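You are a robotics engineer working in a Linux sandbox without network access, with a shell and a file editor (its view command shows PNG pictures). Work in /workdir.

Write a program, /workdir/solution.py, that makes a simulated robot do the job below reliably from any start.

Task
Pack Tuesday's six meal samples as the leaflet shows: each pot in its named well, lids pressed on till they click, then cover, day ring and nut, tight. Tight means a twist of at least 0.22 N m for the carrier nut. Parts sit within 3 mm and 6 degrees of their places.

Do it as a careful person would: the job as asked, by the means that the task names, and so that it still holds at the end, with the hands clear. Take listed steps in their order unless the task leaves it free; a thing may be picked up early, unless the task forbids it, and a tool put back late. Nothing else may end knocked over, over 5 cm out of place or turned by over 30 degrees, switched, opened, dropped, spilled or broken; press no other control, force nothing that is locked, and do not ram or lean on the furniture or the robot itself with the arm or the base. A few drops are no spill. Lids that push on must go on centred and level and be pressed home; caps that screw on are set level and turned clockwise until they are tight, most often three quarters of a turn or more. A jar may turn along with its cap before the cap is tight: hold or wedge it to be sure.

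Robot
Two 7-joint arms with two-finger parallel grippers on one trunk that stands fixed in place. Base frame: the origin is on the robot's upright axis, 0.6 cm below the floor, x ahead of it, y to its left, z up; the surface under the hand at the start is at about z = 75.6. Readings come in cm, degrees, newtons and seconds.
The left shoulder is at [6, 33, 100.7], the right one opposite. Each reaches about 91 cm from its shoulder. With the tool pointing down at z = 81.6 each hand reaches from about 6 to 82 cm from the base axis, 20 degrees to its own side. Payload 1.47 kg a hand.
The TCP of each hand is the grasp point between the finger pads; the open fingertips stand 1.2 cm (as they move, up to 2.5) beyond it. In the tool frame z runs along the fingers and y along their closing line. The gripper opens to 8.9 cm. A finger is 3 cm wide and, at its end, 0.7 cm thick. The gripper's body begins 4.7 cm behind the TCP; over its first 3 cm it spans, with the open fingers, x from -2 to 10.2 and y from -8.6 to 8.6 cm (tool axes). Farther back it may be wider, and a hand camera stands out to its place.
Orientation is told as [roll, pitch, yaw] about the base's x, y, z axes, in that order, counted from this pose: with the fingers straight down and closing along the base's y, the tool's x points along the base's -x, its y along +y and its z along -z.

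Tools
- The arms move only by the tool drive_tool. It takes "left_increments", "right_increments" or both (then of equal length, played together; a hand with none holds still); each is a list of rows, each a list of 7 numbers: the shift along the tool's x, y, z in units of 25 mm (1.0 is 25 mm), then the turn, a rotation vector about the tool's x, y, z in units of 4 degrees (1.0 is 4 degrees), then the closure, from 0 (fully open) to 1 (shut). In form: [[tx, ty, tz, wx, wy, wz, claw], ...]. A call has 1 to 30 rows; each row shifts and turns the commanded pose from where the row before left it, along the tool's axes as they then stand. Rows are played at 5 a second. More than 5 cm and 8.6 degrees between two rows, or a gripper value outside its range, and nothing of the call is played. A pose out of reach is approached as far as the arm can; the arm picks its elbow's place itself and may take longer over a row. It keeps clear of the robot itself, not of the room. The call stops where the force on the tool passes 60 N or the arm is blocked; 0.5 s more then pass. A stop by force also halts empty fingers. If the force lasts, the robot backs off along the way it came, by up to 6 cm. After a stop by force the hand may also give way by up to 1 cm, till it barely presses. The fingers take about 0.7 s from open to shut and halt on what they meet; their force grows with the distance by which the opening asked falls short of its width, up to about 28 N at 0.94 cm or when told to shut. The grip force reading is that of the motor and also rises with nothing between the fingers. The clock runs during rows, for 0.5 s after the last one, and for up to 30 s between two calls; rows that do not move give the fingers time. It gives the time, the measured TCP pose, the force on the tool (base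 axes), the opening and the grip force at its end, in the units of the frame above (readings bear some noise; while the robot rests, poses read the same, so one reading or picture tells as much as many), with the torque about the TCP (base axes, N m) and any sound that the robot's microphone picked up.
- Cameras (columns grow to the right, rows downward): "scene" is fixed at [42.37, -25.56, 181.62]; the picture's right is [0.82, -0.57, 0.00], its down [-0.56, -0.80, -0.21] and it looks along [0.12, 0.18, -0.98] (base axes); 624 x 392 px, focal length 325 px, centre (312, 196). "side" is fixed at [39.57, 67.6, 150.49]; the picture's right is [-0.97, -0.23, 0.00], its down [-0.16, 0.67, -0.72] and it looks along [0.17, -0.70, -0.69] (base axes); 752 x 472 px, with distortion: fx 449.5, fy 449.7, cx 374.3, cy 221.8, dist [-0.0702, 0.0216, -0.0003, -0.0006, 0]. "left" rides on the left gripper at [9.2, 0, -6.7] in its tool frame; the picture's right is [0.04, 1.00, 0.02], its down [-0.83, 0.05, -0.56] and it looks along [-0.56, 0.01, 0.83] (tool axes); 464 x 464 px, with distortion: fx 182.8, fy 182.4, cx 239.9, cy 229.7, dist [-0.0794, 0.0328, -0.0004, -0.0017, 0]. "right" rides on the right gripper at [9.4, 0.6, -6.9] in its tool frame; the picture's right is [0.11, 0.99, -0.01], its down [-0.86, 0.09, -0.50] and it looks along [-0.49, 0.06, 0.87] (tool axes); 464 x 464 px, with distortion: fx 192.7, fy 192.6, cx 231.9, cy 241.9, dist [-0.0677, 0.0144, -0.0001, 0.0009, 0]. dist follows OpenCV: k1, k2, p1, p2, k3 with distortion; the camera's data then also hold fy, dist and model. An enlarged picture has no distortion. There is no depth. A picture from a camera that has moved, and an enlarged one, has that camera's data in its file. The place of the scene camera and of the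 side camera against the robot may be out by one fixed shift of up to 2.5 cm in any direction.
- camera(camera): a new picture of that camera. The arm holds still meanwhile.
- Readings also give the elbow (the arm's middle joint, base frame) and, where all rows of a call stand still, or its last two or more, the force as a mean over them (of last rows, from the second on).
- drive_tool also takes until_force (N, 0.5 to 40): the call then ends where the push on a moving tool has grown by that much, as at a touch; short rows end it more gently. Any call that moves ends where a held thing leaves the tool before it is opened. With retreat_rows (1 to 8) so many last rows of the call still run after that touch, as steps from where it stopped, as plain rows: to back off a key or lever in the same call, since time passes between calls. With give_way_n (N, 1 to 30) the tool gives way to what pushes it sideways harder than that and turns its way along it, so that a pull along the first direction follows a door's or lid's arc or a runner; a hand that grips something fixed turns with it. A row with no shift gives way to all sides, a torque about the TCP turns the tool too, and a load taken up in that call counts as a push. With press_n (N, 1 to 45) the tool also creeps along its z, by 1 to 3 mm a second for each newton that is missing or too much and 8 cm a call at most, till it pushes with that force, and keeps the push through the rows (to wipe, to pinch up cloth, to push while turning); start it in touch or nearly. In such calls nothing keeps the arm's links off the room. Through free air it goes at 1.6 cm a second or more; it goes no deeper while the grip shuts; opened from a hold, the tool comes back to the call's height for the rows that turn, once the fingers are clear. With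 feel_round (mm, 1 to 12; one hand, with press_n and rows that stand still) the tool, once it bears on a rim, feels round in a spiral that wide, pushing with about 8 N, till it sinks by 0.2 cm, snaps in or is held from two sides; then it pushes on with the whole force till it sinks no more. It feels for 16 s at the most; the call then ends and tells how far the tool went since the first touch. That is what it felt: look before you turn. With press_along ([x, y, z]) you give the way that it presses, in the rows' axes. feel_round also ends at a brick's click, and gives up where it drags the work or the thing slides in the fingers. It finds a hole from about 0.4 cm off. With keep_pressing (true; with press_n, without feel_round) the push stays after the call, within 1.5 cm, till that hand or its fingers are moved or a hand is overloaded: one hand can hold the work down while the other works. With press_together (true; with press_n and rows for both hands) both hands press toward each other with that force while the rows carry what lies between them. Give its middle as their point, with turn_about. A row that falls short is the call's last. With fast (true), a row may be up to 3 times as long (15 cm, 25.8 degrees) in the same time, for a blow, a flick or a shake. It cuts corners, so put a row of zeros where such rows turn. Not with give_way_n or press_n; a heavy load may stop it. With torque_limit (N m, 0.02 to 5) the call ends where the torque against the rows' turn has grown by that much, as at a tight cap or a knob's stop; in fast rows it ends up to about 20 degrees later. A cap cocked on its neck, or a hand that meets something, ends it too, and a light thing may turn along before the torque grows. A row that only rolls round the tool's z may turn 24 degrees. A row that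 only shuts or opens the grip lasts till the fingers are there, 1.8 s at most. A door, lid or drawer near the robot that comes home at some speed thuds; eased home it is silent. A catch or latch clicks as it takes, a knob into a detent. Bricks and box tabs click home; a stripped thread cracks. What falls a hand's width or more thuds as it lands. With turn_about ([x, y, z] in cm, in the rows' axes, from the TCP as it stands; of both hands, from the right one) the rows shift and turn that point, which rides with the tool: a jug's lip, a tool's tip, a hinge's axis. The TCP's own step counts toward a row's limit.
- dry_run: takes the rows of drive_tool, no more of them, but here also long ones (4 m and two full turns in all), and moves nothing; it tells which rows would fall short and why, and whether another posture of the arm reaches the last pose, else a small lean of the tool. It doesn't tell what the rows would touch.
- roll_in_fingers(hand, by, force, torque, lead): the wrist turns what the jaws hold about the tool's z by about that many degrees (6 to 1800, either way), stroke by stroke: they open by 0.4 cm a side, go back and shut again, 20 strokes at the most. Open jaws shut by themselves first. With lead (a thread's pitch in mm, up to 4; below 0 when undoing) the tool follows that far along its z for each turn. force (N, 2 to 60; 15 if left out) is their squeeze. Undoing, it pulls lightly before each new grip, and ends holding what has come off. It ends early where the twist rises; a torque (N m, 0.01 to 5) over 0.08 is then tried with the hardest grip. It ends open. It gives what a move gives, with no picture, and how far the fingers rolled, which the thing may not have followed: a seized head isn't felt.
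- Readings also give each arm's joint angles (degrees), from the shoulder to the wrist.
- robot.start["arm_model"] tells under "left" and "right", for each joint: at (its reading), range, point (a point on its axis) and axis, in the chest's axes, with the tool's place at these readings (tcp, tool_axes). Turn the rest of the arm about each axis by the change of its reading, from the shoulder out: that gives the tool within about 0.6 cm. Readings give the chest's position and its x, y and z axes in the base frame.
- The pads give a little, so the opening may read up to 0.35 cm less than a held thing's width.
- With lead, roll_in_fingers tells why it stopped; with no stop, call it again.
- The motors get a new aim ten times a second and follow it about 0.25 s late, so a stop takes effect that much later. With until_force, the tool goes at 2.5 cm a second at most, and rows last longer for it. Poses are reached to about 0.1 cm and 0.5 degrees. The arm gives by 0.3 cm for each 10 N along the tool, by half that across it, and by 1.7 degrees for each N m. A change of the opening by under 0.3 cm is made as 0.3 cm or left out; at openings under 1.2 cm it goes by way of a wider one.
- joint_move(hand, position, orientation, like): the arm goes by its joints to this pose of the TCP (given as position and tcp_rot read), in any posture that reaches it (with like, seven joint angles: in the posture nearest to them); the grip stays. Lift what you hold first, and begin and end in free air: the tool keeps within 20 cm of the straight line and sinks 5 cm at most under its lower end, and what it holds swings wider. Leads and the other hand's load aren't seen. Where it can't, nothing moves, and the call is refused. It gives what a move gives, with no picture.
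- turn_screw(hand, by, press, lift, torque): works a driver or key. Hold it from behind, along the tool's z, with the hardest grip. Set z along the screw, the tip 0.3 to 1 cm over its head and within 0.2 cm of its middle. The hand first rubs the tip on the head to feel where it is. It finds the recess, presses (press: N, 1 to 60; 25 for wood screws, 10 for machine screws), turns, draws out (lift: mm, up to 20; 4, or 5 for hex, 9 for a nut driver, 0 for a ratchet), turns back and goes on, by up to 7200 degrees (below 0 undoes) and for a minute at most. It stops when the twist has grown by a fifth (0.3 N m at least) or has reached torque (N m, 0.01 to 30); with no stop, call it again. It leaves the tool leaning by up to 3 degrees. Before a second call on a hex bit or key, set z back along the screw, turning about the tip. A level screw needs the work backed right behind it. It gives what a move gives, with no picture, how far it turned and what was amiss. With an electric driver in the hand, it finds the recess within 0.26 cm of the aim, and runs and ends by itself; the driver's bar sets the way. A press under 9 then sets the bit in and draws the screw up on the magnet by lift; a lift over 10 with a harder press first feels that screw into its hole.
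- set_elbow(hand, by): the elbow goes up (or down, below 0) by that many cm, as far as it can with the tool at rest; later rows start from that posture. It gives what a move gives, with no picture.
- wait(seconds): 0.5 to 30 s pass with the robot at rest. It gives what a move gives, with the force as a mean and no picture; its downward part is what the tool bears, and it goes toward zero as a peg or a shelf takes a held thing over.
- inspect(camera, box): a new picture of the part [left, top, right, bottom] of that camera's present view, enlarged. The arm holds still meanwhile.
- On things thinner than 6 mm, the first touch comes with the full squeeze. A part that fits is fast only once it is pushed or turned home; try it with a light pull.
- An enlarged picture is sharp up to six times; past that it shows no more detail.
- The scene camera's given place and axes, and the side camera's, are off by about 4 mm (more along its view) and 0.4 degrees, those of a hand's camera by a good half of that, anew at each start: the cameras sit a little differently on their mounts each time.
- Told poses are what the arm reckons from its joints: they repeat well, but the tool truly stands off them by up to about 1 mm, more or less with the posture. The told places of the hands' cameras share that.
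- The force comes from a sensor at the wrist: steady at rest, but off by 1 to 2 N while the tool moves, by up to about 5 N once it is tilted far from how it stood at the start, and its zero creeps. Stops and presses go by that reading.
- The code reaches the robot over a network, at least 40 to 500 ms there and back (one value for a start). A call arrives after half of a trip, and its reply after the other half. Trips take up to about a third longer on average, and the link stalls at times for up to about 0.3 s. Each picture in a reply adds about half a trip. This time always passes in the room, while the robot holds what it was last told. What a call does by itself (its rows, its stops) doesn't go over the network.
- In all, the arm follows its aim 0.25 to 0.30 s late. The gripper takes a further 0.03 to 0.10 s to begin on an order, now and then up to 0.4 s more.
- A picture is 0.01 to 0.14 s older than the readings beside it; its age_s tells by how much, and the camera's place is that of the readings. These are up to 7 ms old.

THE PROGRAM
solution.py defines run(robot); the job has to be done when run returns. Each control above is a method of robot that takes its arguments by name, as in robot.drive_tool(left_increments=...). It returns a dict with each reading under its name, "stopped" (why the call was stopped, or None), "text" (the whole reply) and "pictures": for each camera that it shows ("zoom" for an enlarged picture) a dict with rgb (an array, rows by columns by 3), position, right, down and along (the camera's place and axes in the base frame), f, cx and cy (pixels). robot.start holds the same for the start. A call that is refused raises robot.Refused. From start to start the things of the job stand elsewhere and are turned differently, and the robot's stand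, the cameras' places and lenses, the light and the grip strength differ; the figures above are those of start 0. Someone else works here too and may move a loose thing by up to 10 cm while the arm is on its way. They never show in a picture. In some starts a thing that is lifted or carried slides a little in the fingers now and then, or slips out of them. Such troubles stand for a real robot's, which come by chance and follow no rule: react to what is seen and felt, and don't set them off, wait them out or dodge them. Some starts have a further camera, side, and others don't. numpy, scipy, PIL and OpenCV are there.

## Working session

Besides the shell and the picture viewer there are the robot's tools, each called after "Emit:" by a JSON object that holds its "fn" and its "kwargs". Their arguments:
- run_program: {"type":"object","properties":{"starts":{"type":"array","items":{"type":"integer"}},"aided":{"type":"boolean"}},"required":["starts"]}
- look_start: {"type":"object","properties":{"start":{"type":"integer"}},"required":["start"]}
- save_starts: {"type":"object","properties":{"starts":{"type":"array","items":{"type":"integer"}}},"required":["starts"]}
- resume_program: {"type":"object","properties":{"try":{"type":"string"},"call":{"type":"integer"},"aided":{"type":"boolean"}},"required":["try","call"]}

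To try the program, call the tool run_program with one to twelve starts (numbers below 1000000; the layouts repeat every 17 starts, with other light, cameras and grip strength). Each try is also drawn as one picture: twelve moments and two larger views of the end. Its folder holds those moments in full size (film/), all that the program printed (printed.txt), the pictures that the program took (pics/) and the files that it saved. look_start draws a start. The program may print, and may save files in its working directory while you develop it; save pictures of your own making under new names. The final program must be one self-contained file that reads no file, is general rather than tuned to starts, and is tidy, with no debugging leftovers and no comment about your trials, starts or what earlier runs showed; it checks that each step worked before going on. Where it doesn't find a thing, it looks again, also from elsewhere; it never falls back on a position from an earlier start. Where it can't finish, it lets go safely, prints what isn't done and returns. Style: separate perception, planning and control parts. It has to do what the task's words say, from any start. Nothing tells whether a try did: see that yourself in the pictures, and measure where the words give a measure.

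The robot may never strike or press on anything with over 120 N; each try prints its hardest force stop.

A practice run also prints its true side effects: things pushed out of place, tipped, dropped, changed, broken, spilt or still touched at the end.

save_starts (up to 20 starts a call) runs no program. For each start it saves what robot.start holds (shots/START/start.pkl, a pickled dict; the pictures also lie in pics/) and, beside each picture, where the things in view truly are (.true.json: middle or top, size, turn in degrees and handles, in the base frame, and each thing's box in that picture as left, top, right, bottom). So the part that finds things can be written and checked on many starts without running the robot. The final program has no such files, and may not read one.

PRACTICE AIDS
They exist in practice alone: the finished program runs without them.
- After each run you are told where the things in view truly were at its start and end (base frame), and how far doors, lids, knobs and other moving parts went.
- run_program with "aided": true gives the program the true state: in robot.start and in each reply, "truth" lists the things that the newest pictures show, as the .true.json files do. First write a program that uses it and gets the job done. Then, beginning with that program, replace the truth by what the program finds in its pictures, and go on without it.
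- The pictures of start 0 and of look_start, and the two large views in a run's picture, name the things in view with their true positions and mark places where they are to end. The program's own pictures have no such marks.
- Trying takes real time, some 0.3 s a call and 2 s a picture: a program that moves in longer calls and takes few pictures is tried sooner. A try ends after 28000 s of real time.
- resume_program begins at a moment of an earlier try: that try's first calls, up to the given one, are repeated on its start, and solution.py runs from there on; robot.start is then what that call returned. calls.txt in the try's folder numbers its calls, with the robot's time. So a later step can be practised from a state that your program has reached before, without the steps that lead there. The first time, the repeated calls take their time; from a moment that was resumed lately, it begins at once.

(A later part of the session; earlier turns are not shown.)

Emit:
{"fn": "run_program", "kwargs": {"starts": [19,21], "aided": true}}

```text
start 19: the program ran to its end; ended at 256 s after 129 calls; force stops 0; side effects: none; picture: runs/010_start19/film.png
truly, at the start (base frame, cm): sample carrier middle [46.7, 13.0, 81.5], turned -84.0 degrees; soup sample pot middle [48.5, 37.5, 78.8], turned -133.0 degrees; stew sample pot middle [50.1, 29.4, 78.8], turned -177.0 degrees; peas sample pot middle [48.9, -5.0, 78.8], turned -18.0 degrees; mash sample pot middle [49.5, -20.7, 78.8], turned 52.0 degrees; carrots sample pot middle [47.3, -12.8, 78.8], turned 156.0 degrees; berries sample pot middle [49.3, 47.4, 78.8], turned -23.0 degrees; carrier cover middle [59.7, 35.2, 77.0], turned 96.0 degrees; tuesday ring middle [57.7, -12.2, 76.7],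 turned -157.0 degrees; sample lid middle [39.7, 31.9, 76.9], turned -86.0 degrees; sample lid middle [41.3, 45.5, 76.9], turned 152.0 degrees; sample lid middle [39.3, 38.8, 76.9], turned 86.0 degrees; sample lid middle [41.1, -21.3, 76.9], turned 88.0 degrees; sample lid middle [40.5, -3.9, 76.9], turned 38.0 degrees; sample lid middle [39.9, -13.8, 76.9], turned -179.0 degrees; carrier nut middle [61.0, -6.2, 77.0], turned 141.0 degrees
truly, at the end (base frame, cm): sample carrier middle [54.4, 14.0, 81.5], turned -84.0 degrees; soup sample pot middle [48.5, 37.5, 78.8], turned -133.0 degrees; stew sample pot middle [50.1, 29.4, 78.8], turned -177.0 degrees; peas sample pot middle [60.6, 11.1, 79.5], turned -45.0 degrees; mash sample pot middle [49.5, -20.7, 78.8], turned 52.0 degrees; carrots sample pot middle [47.3, -12.8, 78.8], turned 156.0 degrees; berries sample pot middle [49.3, 47.4, 78.8], turned -23.0 degrees; carrier cover middle [59.7, 35.2, 77.0], turned 96.0 degrees; tuesday ring middle [57.7, -12.2, 76.7], turned -157.0 degrees; sample lid middle [39.7, 31.9, 76.9], turned -86.0 degrees; sample lid middle [41.3, 45.5, 76.9], turned 152.0 degrees; sample lid middle [39.3, 38.8, 76.9], turned 86.0 degrees; sample lid middle [41.1, -21.3, 76.9], turned 88.0 degrees; sample lid middle [40.5, -3.9, 76.9], turned 38.0 degrees; sample lid middle [39.9, -13.8, 76.9], turned -179.0 degrees; carrier nut middle [61.0, -6.2, 77.0], turned 141.0 degrees
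99 peas: the carrier isn't where it was
176 peas: the carrier isn't where it was
211 peas: the peas isn't to be seen
249 peas: the peas isn't to be seen
256 Not done: peas, stew, soup, berries, carrots, mash, lid on the peas, lid on the stew, lid on the soup, lid on the berries, lid on the carrots, lid on the mash, cover, day ring, nut

start 21: the program ran to its end; ended at 693 s after 402 calls; force stops 0; side effects: none; picture: runs/010_start21/film.png
truly, at the start (base frame, cm): sample carrier middle [64.9, 6.5, 81.2], turned -86.0 degrees; soup sample pot middle [60.9, -21.1, 78.4], turned 126.0 degrees; stew sample pot middle [62.0, -29.9, 78.4], turned 34.0 degrees; peas sample pot middle [64.7, 39.1, 78.4], turned 1.0 degrees; mash sample pot middle [64.5, 22.9, 78.4], turned 118.0 degrees; carrots sample pot middle [62.0, -13.2, 78.4], turned 123.0 degrees; berries sample pot middle [63.8, 31.3, 78.4], turned -74.0 degrees; carrier cover middle [76.4, 27.0, 76.4], turned -47.0 degrees; tuesday ring middle [69.1, -19.2, 76.1], turned -131.0 degrees; sample lid middle [56.3, 26.1, 76.3], turned -68.0 degrees; sample lid middle [55.9, 41.2, 76.3], turned -159.0 degrees; sample lid middle [55.7, 33.9, 76.3], turned -178.0 degrees; sample lid middle [53.6, -29.3, 76.3], turned 57.0 degrees; sample lid middle [50.6, -10.0, 76.3], turned 106.0 degrees; sample lid middle [51.5, -19.1, 76.3], turned -11.0 degrees; carrier nut middle [77.0, -18.0, 76.4], turned -104.0 degrees
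truly, at the end (base frame, cm): sample carrier middle [64.9, 6.5, 81.2], turned -86.0 degrees; soup sample pot middle [64.4, 13.8, 79.1], turned -180.0 degrees; stew sample pot middle [71.1, 10.4, 79.1], turned -18.0 degrees; peas sample pot middle [71.3, 3.2, 79.1], turned -66.0 degrees; mash sample pot middle [65.3, -0.8, 79.1], turned 151.0 degrees; carrots sample pot middle [58.9, 2.5, 79.1], turned 92.0 degrees; berries sample pot middle [58.3, 9.6, 79.1], turned -104.0 degrees; carrier cover middle [76.4, 27.0, 76.4], turned -47.0 degrees; tuesday ring middle [69.1, -19.2, 76.1], turned -131.0 degrees; sample lid middle [56.3, 26.1, 76.3], turned -68.0 degrees; sample lid middle [55.9, 41.2, 76.3], turned -159.0 degrees; sample lid middle [55.7, 33.9, 76.3], turned -178.0 degrees; sample lid middle [53.6, -29.3, 76.3], turned 57.0 degrees; sample lid middle [50.6, -10.0, 76.3], turned 106.0 degrees; sample lid middle [51.5, -19.1, 76.3], turned -11.0 degrees; carrier nut middle [77.0, -18.0, 76.4], turned -104.0 degrees
304 mash: the mash stops 0.8 cm above its seat
427 mash: the mash stops 0.7 cm above its seat
522 mash: the mash doesn't sit in the fingers as it did
686 mash: the mash doesn't stay in its seat
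692 Not done: mash, lid on the peas, lid on the stew, lid on the soup, lid on the berries, lid on the carrots, lid on the mash, cover, day ring, nut
```

```bash
cd /workdir && wc -l src/*.py dev/*.py && cat src/1_model.py
```

```text
   321 src/1_model.py
   215 src/2_vision.py
   196 src/3_survey.py
   340 src/4_plan.py
   142 src/6_control.py
   395 src/8_job.py
    23 dev/arm2.py
    58 dev/base.py
    14 dev/d1.py
    38 dev/d2.py
    27 dev/d3.py
     9 dev/d4.py
    21 dev/d5.py
    10 dev/d6.py
    11 dev/d7.py
    13 dev/d8.py
    66 dev/debug.py
    12 dev/e1.py
    44 dev/e2.py
    80 dev/e3.py
    39 dev/e4.py
    23 dev/e5.py
     8 dev/ed.py
    15 dev/f1.py
    15 dev/f2.py
    52 dev/fitlib.py
    23 dev/g1.py
    27 dev/lib.py
    12 dev/mont.py
    27 dev/o1.py
    18 dev/p1.py
     7 dev/show.py
    11 dev/stats.py
    10 dev/truthlist.py
    11 dev/v1.py
  2333 total
"""Packs Tuesday's meal samples: six pots, six lids, the cover, the day ring and the nut.

Lengths are in cm, angles in degrees and forces in N, in the robot's base frame.
The file has five parts: models of the things, perception, planning, control and the job.
"""
import itertools
from dataclasses import dataclass, field, replace

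import cv2
import numpy as np
from scipy import ndimage
from scipy.optimize import linear_sum_assignment
from scipy.spatial.transform import Rotation

# ======================================================================================
# Models of the things
# ======================================================================================

UP = np.array([0.0, 0.0, 1.0])
POTS = ("peas", "stew", "soup", "berries", "carrots", "mash")  # in the leaflet's order
NEAR, FAR, ALL = 1, -1, 0  # the half of a rim that a camera sees as an edge


class Setback(Exception):
    """A step didn't go as planned; the robot looks at everything anew before it goes on."""


def kind_of(name):
    return "pot" if name in POTS else name.split()[-1]


def lid_step(pot):
    return f"lid on the {pot}"


def unit(vectors):
    return vectors / np.maximum(np.linalg.norm(vectors, axis=-1, keepdims=True), 1e-9)


def rotation(vector):
    return Rotation.from_rotvec(vector, degrees=True).as_matrix()


def heading(angle):
    """Level unit vectors at these angles from the base's x."""
    angle = np.radians(angle)
    return np.stack([np.cos(angle), np.sin(angle), np.zeros_like(angle)], -1)


def bearing(vector):
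    return np.degrees(np.arctan2(vector[..., 1], vector[..., 0]))


def level_distance(a, b):
    return np.linalg.norm(np.asarray(a)[..., :2] - np.asarray(b)[..., :2], axis=-1)


def angle_between(a, b):
    return np.degrees(np.arccos(np.clip(a @ b, -1, 1)))


@dataclass(frozen=True)
class Shape:
    """A round part at its nominal size; heights count from its underside."""
    stack: tuple  # the cylinders that it fills: (radius, bottom, top); the last is gripped
    face: tuple   # the coloured disc that is seen from above: (radius, height)
    rims: tuple   # its sharp circles: (radius, height, visible half)
    tips: tuple   # how high the fingertips may stand in a grasp, the surest first


SHAPES = {
    "pot": Shape(((2.64, 0.0, 5.9),), (2.5, 5.65),
                 ((2.5, 5.9, ALL), (2.5, 5.4, FAR), (2.64, 2.2, NEAR), (2.645, 3.9, NEAR),
                  (2.59, 0.08, NEAR)), (3.0, 4.3)),
    "lid": Shape(((3.0, 0.0, 1.63),), (2.95, 1.55),
                 ((2.88, 1.63, ALL), (3.0, 1.5, NEAR), (3.0, 0.0, NEAR)), (0.35, 0.7, 1.12)),
    "cover": Shape(((7.6, 0.0, 0.4), (1.68, 0.4, 1.9)), (7.59, 0.4),
                   ((7.59, 0.4, ALL), (1.68, 1.9, ALL), (0.49, 1.9, ALL)), (0.7,)),
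    "ring": Shape(((2.64, 0.0, 1.3),), (2.58, 1.25),
                  ((2.53, 1.3, ALL), (2.64, 1.18, NEAR), (2.64, 0.03, NEAR), (0.59, 1.3, ALL)), (0.3, 0.65)),
    "nut": Shape(((1.66, 0.0, 1.9),), (1.6, 1.85),
                 ((1.53, 1.9, ALL), (1.62, 0.5, NEAR), (0.46, 1.9, ALL)), (0.4, 1.15)),
}


def rim_samples(base, axes, rims, count=48):
    """Points on coaxial circles, as rows of: point, outward normal, tangent, visible half."""
    ring = heading(np.arange(count) * 360 / count)
    outward, tangent = ring @ axes.T, np.cross(UP, ring) @ axes.T
    return np.vstack([
        np.column_stack([base + height * axes[:, 2] + radius * outward, outward, tangent,
                         np.full(count, half)]) for radius, height, half in rims])


@dataclass
class Cylinder:
    base: np.ndarray
    axis: np.ndarray
    radius: float
    height: float

    def distance(self, points):
        """Distance of the points from the surface, below zero inside."""
        offset = points - self.base
        along = offset @ self.axis
        out = np.sqrt(np.maximum((offset * offset).sum(-1) - along ** 2, 0)) - self.radius
        over = np.abs(along - self.height / 2) - self.height / 2
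        return (np.hypot(np.maximum(out, 0), np.maximum(over, 0))
                + np.minimum(np.maximum(out, over), 0))

    def shrunk(self, by):
        return Cylinder(self.base + by / 4 * self.axis, self.axis, self.radius - by, self.height - by / 2)

    def hides(self, points, eye):
        """Whether it stands between each point and the eye."""
        start, ray = points - self.base, eye - points
        height, rise = start @ self.axis, ray @ self.axis + 1e-9
        ends = np.sort(np.stack([-height / rise, (self.height - height) / rise]), 0).clip(0, 1)
        start = start - height[..., None] * self.axis
        ray = ray - rise[..., None] * self.axis
        nearest = np.clip(-(start * ray).sum(-1) / ((ray * ray).sum(-1) + 1e-9), *ends)
        miss = np.linalg.norm(start + nearest[..., None] * ray, axis=-1)
        return (ends[1] > ends[0]) & (miss < self.radius + 0.05)


@dataclass
class Box:
    """An upright block, turned about the vertical."""
    centre: np.ndarray
    yaw: float
    half: np.ndarray

    def __post_init__(self):
        self.axes = rotation(self.yaw * UP)

    def distance(self, points):
        out = np.abs((points - self.centre) @ self.axes) - self.half
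        return np.linalg.norm(np.maximum(out, 0), axis=-1) + np.minimum(out.max(-1), 0)

    def hides(self, points, eye):
        start, ray = (points - self.centre) @ self.axes, (eye - points) @ self.axes + 1e-9
        ends = np.sort(np.stack([-self.half - start, self.half - start]) / ray, 0)
        return ends[0].max(-1).clip(0, 1) < ends[1].min(-1).clip(0, 1)


@dataclass(eq=False)
class Part:
    name: str
    kind: str
    scale: float
    base: np.ndarray  # the middle of its underside
    axes: np.ndarray = field(default_factory=lambda: np.eye(3))

    @property
    def shape(self):
        return SHAPES[self.kind]

    @property
    def axis(self):
        return self.axes[:, 2]

    @property
    def lean(self):
        return angle_between(self.axis, UP)

    @property
    def radius(self):
        return self.shape.stack[0][0] * self.scale

    @property
    def height(self):
        return self.shape.stack[-1][2] * self.scale

    @property
    def grip_width(self):
        return 2 * self.shape.stack[-1][0] * self.scale

    @property
    def middle(self):
        return self.base + self.axis * self.height / 2

    @property
    def top(self):
        return self.base + self.axis * self.height

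    def rims(self):
        return rim_samples(self.base, self.axes, [
            (r * self.scale, h * self.scale, half) for r, h, half in self.shape.rims])

    def solids(self):
        return [Cylinder(self.base + self.axis * low * self.scale, self.axis, r * self.scale,
                         (high - low) * self.scale) for r, low, high in self.shape.stack]

    def moved(self, shift, turn=np.eye(3), pivot=np.zeros(3)):
        return replace(self, base=turn @ (self.base - pivot) + pivot + shift, axes=turn @ self.axes)

    def upright_at(self, base):
        return replace(self, base=np.array(base, float), axes=np.eye(3))


@dataclass
class Carrier:
    """The plate with its six wells and its post; heights count from the top of the plate."""
    centre: np.ndarray
    yaw: float  # towards the first well
    scale: float
    names: tuple = ()  # of the wells, counter-clockwise

    PLATE_RADIUS, PLATE_HEIGHT = 11.0, 1.22
    WELL_CIRCLE, WELL_INSIDE, WELL_OUTSIDE, WELL_HEIGHT = 7.28, 2.717, 3.212, 1.42
    POST_RADIUS, SHOULDER, ROD_RADIUS, ROD_TOP = 0.92, 6.47, 0.4, 11.32
    WELL_FACE = (2.97, 1.2)  # the circle that a well's wall makes from above: radius, height

    @property
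    def table(self):
        return self.centre[2] - self.PLATE_HEIGHT * self.scale

    def wells(self):
        return self.centre + self.WELL_CIRCLE * self.scale * heading(self.yaw + 60 * np.arange(6))

    def well(self, name):
        return self.wells()[self.names.index(name)]

    def on_post(self, height):
        return self.centre + UP * height * self.scale

    def rims(self):
        inside, outside, top = self.scale * np.array(
            [self.WELL_INSIDE, self.WELL_OUTSIDE, self.WELL_HEIGHT])
        rims = [(outside, top, FAR), (outside, 0, NEAR), (inside, 0.88 * top, NEAR), (inside, 0, FAR)]
        return np.vstack([rim_samples(well, np.eye(3), rims, 36) for well in self.wells()])

    def post(self):
        k = self.scale
        return [Cylinder(self.centre, UP, self.POST_RADIUS * k, self.SHOULDER * k),
                Cylinder(self.centre, UP, self.ROD_RADIUS * k, self.ROD_TOP * k)]

    def solids(self):
        k = self.scale
        plate = Cylinder(self.on_post(-self.PLATE_HEIGHT), UP, self.PLATE_RADIUS * k,
                         self.PLATE_HEIGHT * k)
        return [plate] + self.post() + [
            Cylinder(well, UP, self.WELL_OUTSIDE * k, self.WELL_HEIGHT * k) for well in self.wells()]


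@dataclass
class Tray:
    centre: np.ndarray  # of its underside
    yaw: float
    scale: float
    half: np.ndarray    # from its centre to its rim, along and across

    HALF_SIZE, FLOOR_HEIGHT, RIM_HEIGHT = np.array([17.85, 12.75]), 0.52, 1.5

    def corners(self):
        signs = np.array([[1, 1, 0], [1, -1, 0], [-1, 1, 0], [-1, -1, 0]])
        return self.centre + signs * np.r_[self.half, 0] @ rotation(self.yaw * UP).T

    def floor(self):
        return Box(self.centre, self.yaw, np.r_[self.half, self.FLOOR_HEIGHT * self.scale])

    def rim(self):
        """Its sloping walls, each as two steps."""
        (a, b), top = self.half, self.RIM_HEIGHT * self.scale
        return [Box(self.centre + side * (out + 0.6 - thick) * heading(self.yaw + turn), self.yaw + turn,
                    np.array([thick, length + 0.5, height]))
                for turn, out, length in ((0, a, b), (90, b, a)) for side in (-1, 1)
                for thick, height in ((0.4, 0.67 * top), (0.27, top))]


@dataclass
class Cart:
    front: np.ndarray  # a point on the front edge of its top
    yaw: float

    SHELF_DEPTH, SHELF_HEIGHT = 35.8, 14.1  # the lip of the shelf on which the leaflet stands

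    def top(self):
        return Box(self.front + 25 * heading(self.yaw) - 10 * UP, self.yaw, np.array([26.0, 60.0, 10.0]))

    def shelf(self):
        """The space that the shelf and the leaflet take up."""
        centre = self.front + (self.SHELF_DEPTH + 9.7) * heading(self.yaw) + (self.SHELF_HEIGHT + 29) * UP
        return Box(centre, self.yaw, np.array([10.0, 32.0, 30.0]))


@dataclass
class Scene:
    """What the robot believes about the things before it."""
    carrier: Carrier
    cart: Cart
    trays: list = field(default_factory=list)
    loose: list = field(default_factory=list)   # the parts that are not packed
    packed: dict = field(default_factory=dict)  # the parts in the carrier, by their step

    def with_carrier_moved(self, shift, turn):
        centre, turning = self.carrier.centre, rotation(turn * UP)
        return replace(
            self, carrier=replace(self.carrier, centre=centre + shift, yaw=self.carrier.yaw + turn),
            packed={step: part.moved(shift, turning, centre) for step, part in self.packed.items()})

    def floor_under(self, point):
        place = np.r_[point[:2], self.carrier.table]
        on_tray = any(tray.floor().distance(place) < 0 for tray in self.trays)
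        return place + UP * on_tray * Tray.FLOOR_HEIGHT * self.carrier.scale

    def part_solids(self, without=()):
        parts = [part for part in [*self.loose, *self.packed.values()] if part not in without]
        return [solid for part in parts for solid in part.solids()]

    def things(self, without=()):
        """The cylinders of the carrier and of the parts."""
        return self.carrier.solids() + self.part_solids(without)

    def obstacles(self, without=()):
        """All that a hand keeps clear of; the cart's top is lowered to let fingertips near it."""
        top = self.cart.top()
        return [replace(top, centre=top.centre - 0.5 * UP), self.cart.shelf(), *self.things(without),
                *(side for tray in self.trays for side in tray.rim())]
```

```bash
cd /workdir && cat src/2_vision.py
```

```text
# ======================================================================================
# Perception
# ======================================================================================

class View:
    """A picture and its camera; error is the camera's shift and turn on its mount."""

    def __init__(self, picture, error=np.zeros(6), hand=()):
        self.picture = picture
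        self.hand = list(hand)  # the solids of the hand that carries the camera
        axes = np.column_stack([picture[key] for key in ("right", "down", "along")])
        self.eye = np.asarray(picture["position"]) + axes @ error[:3]
        self.axes = axes @ rotation(error[3:])
        self.size = np.array(picture["rgb"].shape[1::-1])
        self.blurred = {}

    def corrected(self, error):
        return View(self.picture, error, self.hand)

    def project(self, points):
        data = self.picture
        local = (points - self.eye) @ self.axes
        depth = np.maximum(local[..., 2], 0.01)
        x, y = np.clip(local[..., 0] / depth, -2, 2), np.clip(local[..., 1] / depth, -2, 2)
        if data.get("dist") is not None:
            k1, k2, p1, p2, k3 = data["dist"]
            r2 = np.minimum(x * x + y * y, 3.0)
            gain = 1 + r2 * (k1 + r2 * (k2 + r2 * k3))
            x, y = (x * gain + 2 * p1 * x * y + p2 * (r2 + 2 * x * x),
                    y * gain + p1 * (r2 + 2 * y * y) + 2 * p2 * x * y)
        return np.stack([data["f"] * x + data["cx"], data.get("fy", data["f"]) * y + data["cy"]], -1)

    def shows(self, points, blockers=()):
        pixels = self.project(points)
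        seen = ((pixels > 3) & (pixels < self.size - 3)).all(-1)
        for solid in [*self.hand, *blockers]:
            seen &= ~solid.hides(points, self.eye)
        return seen

    def sample(self, pixels, blur=0.5):
        """The colours at a two-dimensional array of pixel places."""
        if blur not in self.blurred:
            self.blurred[blur] = cv2.GaussianBlur(np.asarray(self.picture["rgb"], np.float32), (0, 0), blur)
        pixels = (pixels - 0.5).astype(np.float32)
        return cv2.remap(self.blurred[blur], pixels[..., 0], pixels[..., 1], cv2.INTER_LINEAR,
                         borderMode=cv2.BORDER_REPLICATE)

    def pixels_per_cm(self, point):
        return self.picture["f"] / max((point - self.eye) @ self.axes[:, 2], 5.0)

    def edges_across(self, pixels, normals, span):
        """The strongest edges within span of each pixel: their offsets and their weights."""
        steps = np.arange(-np.ceil(span) - 2, np.ceil(span) + 2.1, 0.5)
        profile = self.sample(pixels[:, None] + normals[:, None] * steps[:, None], 0.7)
        slope = np.linalg.norm(ndimage.gaussian_filter1d(profile, 1.3, axis=1, order=1), axis=2)
        before, here, after = slope[:, 3:-5], slope[:, 4:-4], slope[:, 5:-3]
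        strength = here / (1.0 + profile[:, 4:-4].mean(2) / 60) * ((here > before) & (here >= after))
        offset = steps[4:-4] + 0.25 * (before - after) / np.minimum(before - 2 * here + after, -1e-6)
        best = np.argsort(-strength, axis=1)[:, :4]
        strength = np.take_along_axis(strength, best, 1)
        return np.take_along_axis(offset, best, 1), strength ** 3 / (1 + strength ** 3)


@dataclass
class Fit:
    values: np.ndarray
    support: float  # the share of the visible rim points that lie on an edge
    count: int      # how many rim points were visible


def visible_rims(view, samples, blockers):
    facing = (unit(view.eye - samples[:, :3]) * samples[:, 3:6]).sum(1)
    half = samples[:, 9]
    return ((half == ALL) | (facing * half > 0.03)) & view.shows(samples[:, :3], blockers)


def fit_rims(views, model, spread, search, blockers=(), mount_spread=None):
    """Draws a model's rims onto the edges in the views, from up to `search` cm away.

    model(values) gives the rim samples; the values start at zero and have this prior spread.
    With mount_spread, the camera's error on its mount is fitted as six further values.
    """
    size = len(spread)
    spread = np.r_[spread, [] if mount_spread is None else mount_spread]
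    values = np.zeros(len(spread))
    nudges = np.vstack([0 * spread, np.diag(spread * 1e-3)])
    support, count = 0.0, 0
    for stage, reach in enumerate([*np.geomspace(search, 0.12, 5), 0.08]):
        trials = [model(trial[:size]) for trial in values + nudges]
        if stage % 3 == 0:
            visible = [visible_rims(view, trials[0], blockers) for view in views]
        rows = []
        for view, seen in zip(views, visible):
            if not seen.any():
                continue
            cameras = [view if mount_spread is None else view.corrected(trial[size:])
                       for trial in values + nudges]
            samples = trials[0][seen]
            pixels = np.stack([c.project(t[seen, :3]) for c, t in zip(cameras, trials)])
            along = cameras[0].project(samples[:, :3] + 0.01 * samples[:, 6:9]) - pixels[0]
            normals = unit(along[:, ::-1] * [1, -1])
            span = max(reach * view.pixels_per_cm(samples[:, :3].mean(0)), 2.0)
            slopes = ((pixels[1:] - pixels[0]) * normals).sum(2).T * 1e3
            offsets, weights = view.edges_across(pixels[0], normals, span)
            rows.append((slopes / span, offsets / span, weights))
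        if not rows:
            return Fit(values, 0.0, 0)
        slopes, offsets, weights = (np.vstack(column) for column in zip(*rows))
        step = np.zeros(len(spread))
        for width in (0.6, 0.5, 0.4, 0.33, 0.33):
            match = weights * np.exp(-0.5 * ((offsets - (slopes @ step)[:, None]) / width) ** 2)
            total = match.sum(1)
            target = (match * offsets).sum(1) / (total + 1e-9)
            weighted = slopes.T * (total / (total + 0.3) / width ** 2)
            step = np.linalg.solve(weighted @ slopes + np.eye(len(spread)),
                                   weighted @ target - values / spread)
        values = values + step * spread
        on_edge = np.abs(offsets - (slopes @ step)[:, None]) < 0.7
        support, count = float((weights * on_edge).max(1).mean()), len(weights)
    return Fit(values, support, count)


class TopView:
    """A view redrawn as a map of the level plane through `middle`; rows run along x."""
    STEP = 0.2

    def __init__(self, view, middle, reach, blockers=()):
        xs, ys = (np.arange(-half, half, self.STEP) for half in np.broadcast_to(reach, 2))
        self.points = middle + np.stack(np.meshgrid(xs, ys, [0.0], indexing="ij"), -1)[:, :, 0]
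        blur = max(0.5, 0.4 * self.STEP * view.pixels_per_cm(middle))
        self.colours = view.sample(view.project(self.points), min(blur, 2.5))
        coarse = view.shows(self.points[2::4, 2::4], blockers).astype(np.float32)
        self.seen = cv2.resize(coarse, (len(ys), len(xs)), interpolation=cv2.INTER_NEAREST)
        smooth = cv2.GaussianBlur(self.colours, (0, 0), 0.7)
        dx, dy = np.gradient(smooth, axis=(0, 1))
        floor = (1.0 + smooth.mean(2) / 35) ** 2
        weight = self.seen / ((dx * dx + dy * dy).sum(2) + floor)
        # The strength of the edges, times the cosine and the sine of twice their direction.
        self.edges = (dx * dx - dy * dy).sum(2) * weight, 2 * (dx * dy).sum(2) * weight

    def circles(self, radius):
        """How much of a circle round each point is an edge, and how much of it is in view."""
        ticks = np.arange(-int(radius / self.STEP) - 3, int(radius / self.STEP) + 4) * self.STEP
        x, y = np.meshgrid(ticks, ticks, indexing="ij")
        ring = np.exp(-0.5 * ((np.hypot(x, y) - radius) / (0.5 * self.STEP)) ** 2)
        ring, twice = ring / ring.sum(), 2 * np.arctan2(y, x)

        def gather(image, kernel):
            return cv2.filter2D(image, -1, kernel, borderType=cv2.BORDER_CONSTANT)

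        score = gather(self.edges[0], ring * np.cos(twice)) + gather(self.edges[1], ring * np.sin(twice))
        return score, gather(self.seen, ring)


def find_carrier(view, middle, reach, scales, tops=(Carrier.WELL_FACE,)):
    """The best place for the plate and a ring of six circles, each like one of `tops`."""
    plate_map = TopView(view, middle, reach)
    top_maps = [TopView(view, middle + UP * height * np.mean(scales), reach) for _, height in tops]
    best = (-1.0, None)
    for scale in scales:
        plate = ndimage.maximum_filter(plate_map.circles(Carrier.PLATE_RADIUS * scale)[0], 3)
        wells = np.max([top_map.circles(radius * scale)[0]
                        for top_map, (radius, _) in zip(top_maps, tops)], 0)
        for yaw in range(0, 60, 2):
            shifts = Carrier(np.zeros(3), yaw, scale).wells()[:, :2] / TopView.STEP
            total = plate + sum(np.roll(wells, -shift, (0, 1)) for shift in shifts.round().astype(int))
            place = np.unravel_index(total.argmax(), total.shape)
            if total[place] / 7 > best[0]:
                best = (total[place] / 7, Carrier(plate_map.points[place], float(yaw), scale))
    return best


def fit_carrier(views, carrier, spread, search, blockers=(), mount_spread=None):
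    """Fits the wells; spread is that of x, y, z, yaw and scale."""
    def varied(values):
        return replace(carrier, centre=carrier.centre + values[:3], yaw=carrier.yaw + values[3],
                       scale=carrier.scale + values[4])

    fit = fit_rims(views, lambda values: varied(values).rims(), spread, search,
                   [*carrier.post(), *blockers], mount_spread)
    return varied(fit.values), fit


def sight_carrier(view, middle, reach):
    """The carrier as one view shows it, if its plate were as high as `middle`; or None."""
    score, carrier = find_carrier(view, middle, reach, np.arange(0.8, 1.17, 0.04))
    if score < 0.45:
        return None
    for search in (1.2, 0.5):
        carrier, _ = fit_carrier([view], carrier, [1, 1, 0.01, 3, 0.04], search)
    return carrier


def at_height(carrier, view, height):
    """The carrier that looks the same in this view, with its plate at another height."""
    ratio = (view.eye[2] - height) / (view.eye[2] - carrier.centre[2])
    return replace(carrier, centre=view.eye + ratio * (carrier.centre - view.eye), scale=ratio * carrier.scale)


def triangulate_carrier(views, sightings):
    """The carrier where the lines of sight to its sightings cross."""
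    rays = [unit(seen.centre - view.eye) for view, seen in zip(views, sightings)]
    across = [np.eye(3) - np.outer(ray, ray) for ray in rays]
    centre = np.linalg.solve(sum(across), sum(a @ view.eye for a, view in zip(across, views)))
    return at_height(sightings[0], views[0], centre[2])


def calibrate_camera(views, carrier, height):
    """Fits the carrier, of known height, together with the error of the camera that took the views."""
    carrier = at_height(carrier, views[0], height)
    results = [fit_carrier(views, carrier, [1, 1, 0.005, 3, 0.04], search, mount_spread=[0.25] * 6)
               for search in (1.5, 0.8, 0.5)]
    return max(results, key=lambda result: result[1].support)
```

```bash
cd /workdir && cat src/3_survey.py
```

```text
def find_tray(views, middle, scale):
    """The tray near `middle`, from the dark line of its rim, and how clear that line is."""
    maps = [TopView(view, middle + UP * Tray.RIM_HEIGHT * scale, 32) for view in views]
    line = 0
    for top in maps:
        light = cv2.GaussianBlur(np.log(top.colours.mean(2) + 8), (0, 0), 0.7)
        darker = cv2.morphologyEx(light, cv2.MORPH_BLACKHAT, np.ones((7, 7)))
        line = line + top.seen * darker / (darker + 0.15)
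    line /= np.maximum(sum(top.seen for top in maps), 1)
    size, best = len(line), (-1.0, None)
    for yaw in np.arange(-90, 90, 0.75):
        turn = cv2.getRotationMatrix2D((size / 2, size / 2), -yaw, 1)
        turned = cv2.warpAffine(line, turn, (size, size))
        nominal = np.round(Tray.HALF_SIZE * scale / TopView.STEP).astype(int)
        ends, sides = cv2.blur(turned, (2 * nominal[1] - 9, 1)), cv2.blur(turned, (1, 2 * nominal[0] - 9))
        for a, b in itertools.product(*(2 * nominal[:, None] + [-1, 0, 1])):
            total = (np.roll(ends, a // 2, 0) + np.roll(ends, a // 2 - a, 0)
                     + np.roll(sides, b // 2, 1) + np.roll(sides, b // 2 - b, 1)) / 4
            place = np.unravel_index(total.argmax(), total.shape)
            if total[place] > best[0]:
                offset = np.r_[np.add(place, [a % 2 / 2, b % 2 / 2]) - size / 2, 0] * TopView.STEP
                best = (total[place], Tray(middle + rotation(yaw * UP) @ offset, yaw, scale,
                                           np.array([a, b]) / 2 * TopView.STEP))
    return best


def line_contrast(view, anchors, yaw, lengths):
    """For lines through the anchors, square to yaw: how much lighter their far side is."""
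    points = anchors[:, None] + lengths[:, None] * heading(yaw + 90)
    pixels = view.project(points)
    normals = unit(view.project(points + 0.1 * heading(yaw + 90)) - pixels)[..., ::-1] * [-1, 1]
    before, after = (np.log(view.sample(pixels + side * normals, 1.0).mean(2) + 8) for side in (-1.5, 1.5))
    inside = ((pixels > 3) & (pixels < view.size - 3)).all(-1)
    return (np.tanh((after - before) / 0.15) * inside).mean(1)


def find_cart(front_views, shelf_views, carrier, trays):
    """The cart, from the lines of its front edge and of its shelf's lip."""
    best = (-np.inf, None)
    for yaw in np.arange(-10, 10.1, 0.5):
        ahead = heading(yaw)
        fronts = carrier.on_post(-Carrier.PLATE_HEIGHT) - np.arange(9, 32, 0.15)[:, None] * ahead
        lips = fronts + Cart.SHELF_DEPTH * ahead + Cart.SHELF_HEIGHT * UP
        edge = sum(np.abs(line_contrast(view, fronts, yaw, np.arange(-42, 42, 1.5))) for view in front_views)
        lip = sum(line_contrast(view, lips, yaw, np.arange(-20, 20, 1.5)) for view in shelf_views)
        score = edge + 0.7 * ndimage.maximum_filter1d(lip, 3)
        for tray in trays:
            score[fronts @ ahead > (tray.corners() @ ahead).min() + 1.5] -= 1
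        if score.max() > best[0]:
            best = (score.max(), Cart(fronts[score.argmax()], yaw))
    return best[1]


# Each colour as: redness, greenness against blue, and lightness against the grey round it.
COLOURS = {
    "peas": (0.01, 0.47, 0.10), "stew": (0.36, 0.12, 0.01), "soup": (0.62, 0.07, 0.14),
    "berries": (0.12, -0.31, 0.03), "carrots": (0.56, 0.22, 0.20), "mash": (0.13, 0.16, 0.20),
    "lid": (-0.40, -0.32, 0.15), "cover": (0.04, 0.04, 0.20), "nut": (0.05, 0.04, -0.10),
    "Monday ring": (-0.45, 0.08, 0.10), "Tuesday ring": (0.38, 0.44, 0.21),
    "Wednesday ring": (0.42, -0.15, 0.18),
}


def colour_at(view, points):
    """The middling colour at these points, against the grey of their surroundings."""
    ticks = np.arange(-12, 12, 0.6)
    around = points.mean(0) + np.stack(np.meshgrid(ticks, ticks, [0.0]), -1)[:, :, 0]
    greys = np.log(view.sample(view.project(around), 1.5)[view.shows(around)] + 4)
    casts = greys - greys.mean(1, keepdims=True)
    off_grey = np.linalg.norm(casts - np.median(casts, 0), axis=1)
    cast = np.median(casts[off_grey <= np.median(off_grey)], 0)
    red, green, blue = rgb = np.median(view.sample(view.project(points[None]))[0] + 4, 0) / np.exp(cast)
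    return np.array([(red - (green + blue) / 2) / rgb.max(), 0.866 * (green - blue) / rgb.max(),
                     0.25 * (np.log(rgb.max()) - np.median(greys))])


def mean_colour(views, points, blockers):
    seen = [(view, view.shows(points, blockers)) for view in views]
    colours = [colour_at(view, points[shown]) for view, shown in seen if shown.mean() > 0.4]
    return np.mean(colours, 0) if colours else np.full(3, 9.0)


def colour_costs(colours, names):
    known = np.array([COLOURS[name] for name in names])
    return ((np.reshape(colours, (-1, 1, 3)) - known) ** 2).sum(2)


def well_colour(views, carrier, well):
    ring = carrier.scale * (3.03 * heading(np.arange(0, 360, 10.0)) + Carrier.WELL_HEIGHT * UP)
    return mean_colour(views, well + ring, carrier.post())


def name_wells(views, carrier):
    colours = [well_colour(views, carrier, well) for well in carrier.wells()]
    return tuple(POTS[index] for index in linear_sum_assignment(colour_costs(colours, POTS))[1])


def face_colour(views, part, blockers):
    radius, height = part.scale * np.array(part.shape.face)
    spots = np.vstack([share * radius * heading(np.arange(0, 360, 20.0)) for share in (0.45, 0.6, 0.75)])
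    return mean_colour(views, part.base + (spots + height * UP) @ part.axes.T, blockers)


def fit_part(views, part, spread, search, blockers=(), axes=np.eye(3)):
    """Fits a part's rims; spread is that of its shifts along, and its turns about, the axes."""
    def varied(values):
        return part.moved(axes @ values[:3], rotation(axes @ values[3:]), part.middle)

    fit = fit_rims(views, lambda values: varied(values).rims(), spread, search, blockers)
    return varied(fit.values), fit


# How far a part may be from where it is thought to be: shifts along and turns about x, y, z.
STANDING = [0.5, 0.5, 0.02, 0.01, 0.01, 0.01]
IN_HAND = [0.3, 0.05, 0.3, 0.5, 3.0, 0.5]  # in tool axes
UNSETTLED = [0.5, 0.5, 0.5, 5.0, 5.0, 5.0]
CLEAR_FIT = 0.6  # the support from which on a fit is believed


def circle_places(views, middle, reach, radius, blockers=()):
    """Where the views agree on a level circle of this radius, the clearest first."""
    maps = [TopView(view, middle, reach, blockers) for view in views]
    scores, shares = zip(*(top.circles(radius) for top in maps))
    score = sum(ndimage.maximum_filter(one, 3) for one in scores) / np.maximum(sum(shares), 1.5)
    score = cv2.GaussianBlur(score, (0, 0), 0.7)
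    peaks = (score == ndimage.maximum_filter(score, 11)) & (score > 0.25)
    return maps[0].points[peaks][np.argsort(-score[peaks])]


def find_standing(views, scene, kind, names):
    """Those of the named parts of one kind that stand upright on a tray or on the cart."""
    scale, solids = scene.carrier.scale, scene.things()
    radius, height = scale * np.array(SHAPES[kind].face)
    middle = scene.carrier.on_post(Tray.FLOOR_HEIGHT - Carrier.PLATE_HEIGHT) + height * UP
    guesses = (Part(kind, kind, scale, scene.floor_under(place))
               for place in circle_places(views, middle, (28, 48), radius, [scene.cart.shelf()]))
    free = (part for part in guesses if all(solid.distance(part.middle) > 0.7 * radius for solid in solids))
    found, colours, doubts, blockers = [], [], [], [scene.cart.shelf(), *solids]
    for part in itertools.islice(free, len(names) + 9):
        near = [view for view in views if view.shows(part.top)]
        part, fit = fit_part(near, part, STANDING, 0.4, blockers)
        if fit.support > 0.45 and all(level_distance(part.base, other.base) > radius for other in found):
            found.append(part)
            colours.append(face_colour(near, part, blockers))
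            doubts.append(0.3 * (1 - fit.support))
    costs = np.minimum(colour_costs(colours, names) + np.reshape(doubts, (-1, 1)), 0.25)
    return [replace(found[i], name=names[j]) for i, j in zip(*linear_sum_assignment(costs))
            if costs[i, j] < 0.25]


def find_parts(views, scene, names):
    """Puts those of the named parts that the views show among the scene's loose parts."""
    for kind in ("cover", "pot", "lid", "ring", "nut"):
        if wanted := [name for name in names if kind_of(name) == kind]:
            scene.loose += find_standing(views, scene, kind, wanted)


def fit_assembly(views, scene, search, blockers=()):
    """The scene with the carrier, and all that is packed in it, where the views show them."""
    carrier, parts = scene.carrier, scene.packed.values()
    plate = [(Carrier.PLATE_RADIUS * carrier.scale, 0.0, FAR)]
    samples = np.vstack([carrier.rims(), rim_samples(carrier.centre, np.eye(3), plate, 120),
                         *(part.rims() for part in parts)])

    def model(values):
        turned = (samples[:, :9] - np.r_[carrier.centre, np.zeros(6)]).reshape(-1, 3)
        turned = (turned @ rotation(values[3] * UP).T).reshape(-1, 9)
        return np.column_stack([turned[:, :3] + carrier.centre + values[:3], turned[:, 3:], samples[:, 9]])

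    cores = [solid.shrunk(0.2) for solid in scene.part_solids()]
    fit = fit_rims(views, model, [0.5, 0.5, 0.005, 3], search, [*blockers, *carrier.post(), *cores])
    return scene.with_carrier_moved(np.r_[fit.values[:2], 0], fit.values[3]), fit


def find_assembly(view, scene):
    """Like fit_assembly, for a carrier that may have been moved and turned; or None."""
    fitted, fit = fit_assembly([view], scene, 0.6)
    if fit.support > CLEAR_FIT:
        return fitted
    carrier = scene.carrier
    tops = (Carrier.WELL_FACE, SHAPES["pot"].face, (SHAPES["lid"].face[0], 6.3))
    _, seen = find_carrier(view, carrier.centre, 26, [carrier.scale], tops)
    options = []
    for turn in (seen.yaw - carrier.yaw + 30) % 60 - 30 + np.arange(-180, 180, 60):
        moved, fit = fit_assembly([view], scene.with_carrier_moved(seen.centre - carrier.centre, turn), 1.2)
        doubt = abs(turn) / 1000 - fit.support
        for name in POTS:
            if name not in moved.packed:
                doubt += colour_costs(well_colour([view], moved.carrier, moved.carrier.well(name)), [name]).item()
            elif lid_step(name) not in moved.packed:
                doubt += colour_costs(face_colour([view], moved.packed[name], ()), [name]).item()
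        if fit.support > CLEAR_FIT:
            options.append((doubt, moved))
    return min(options, key=lambda option: option[0])[1] if options else None
```

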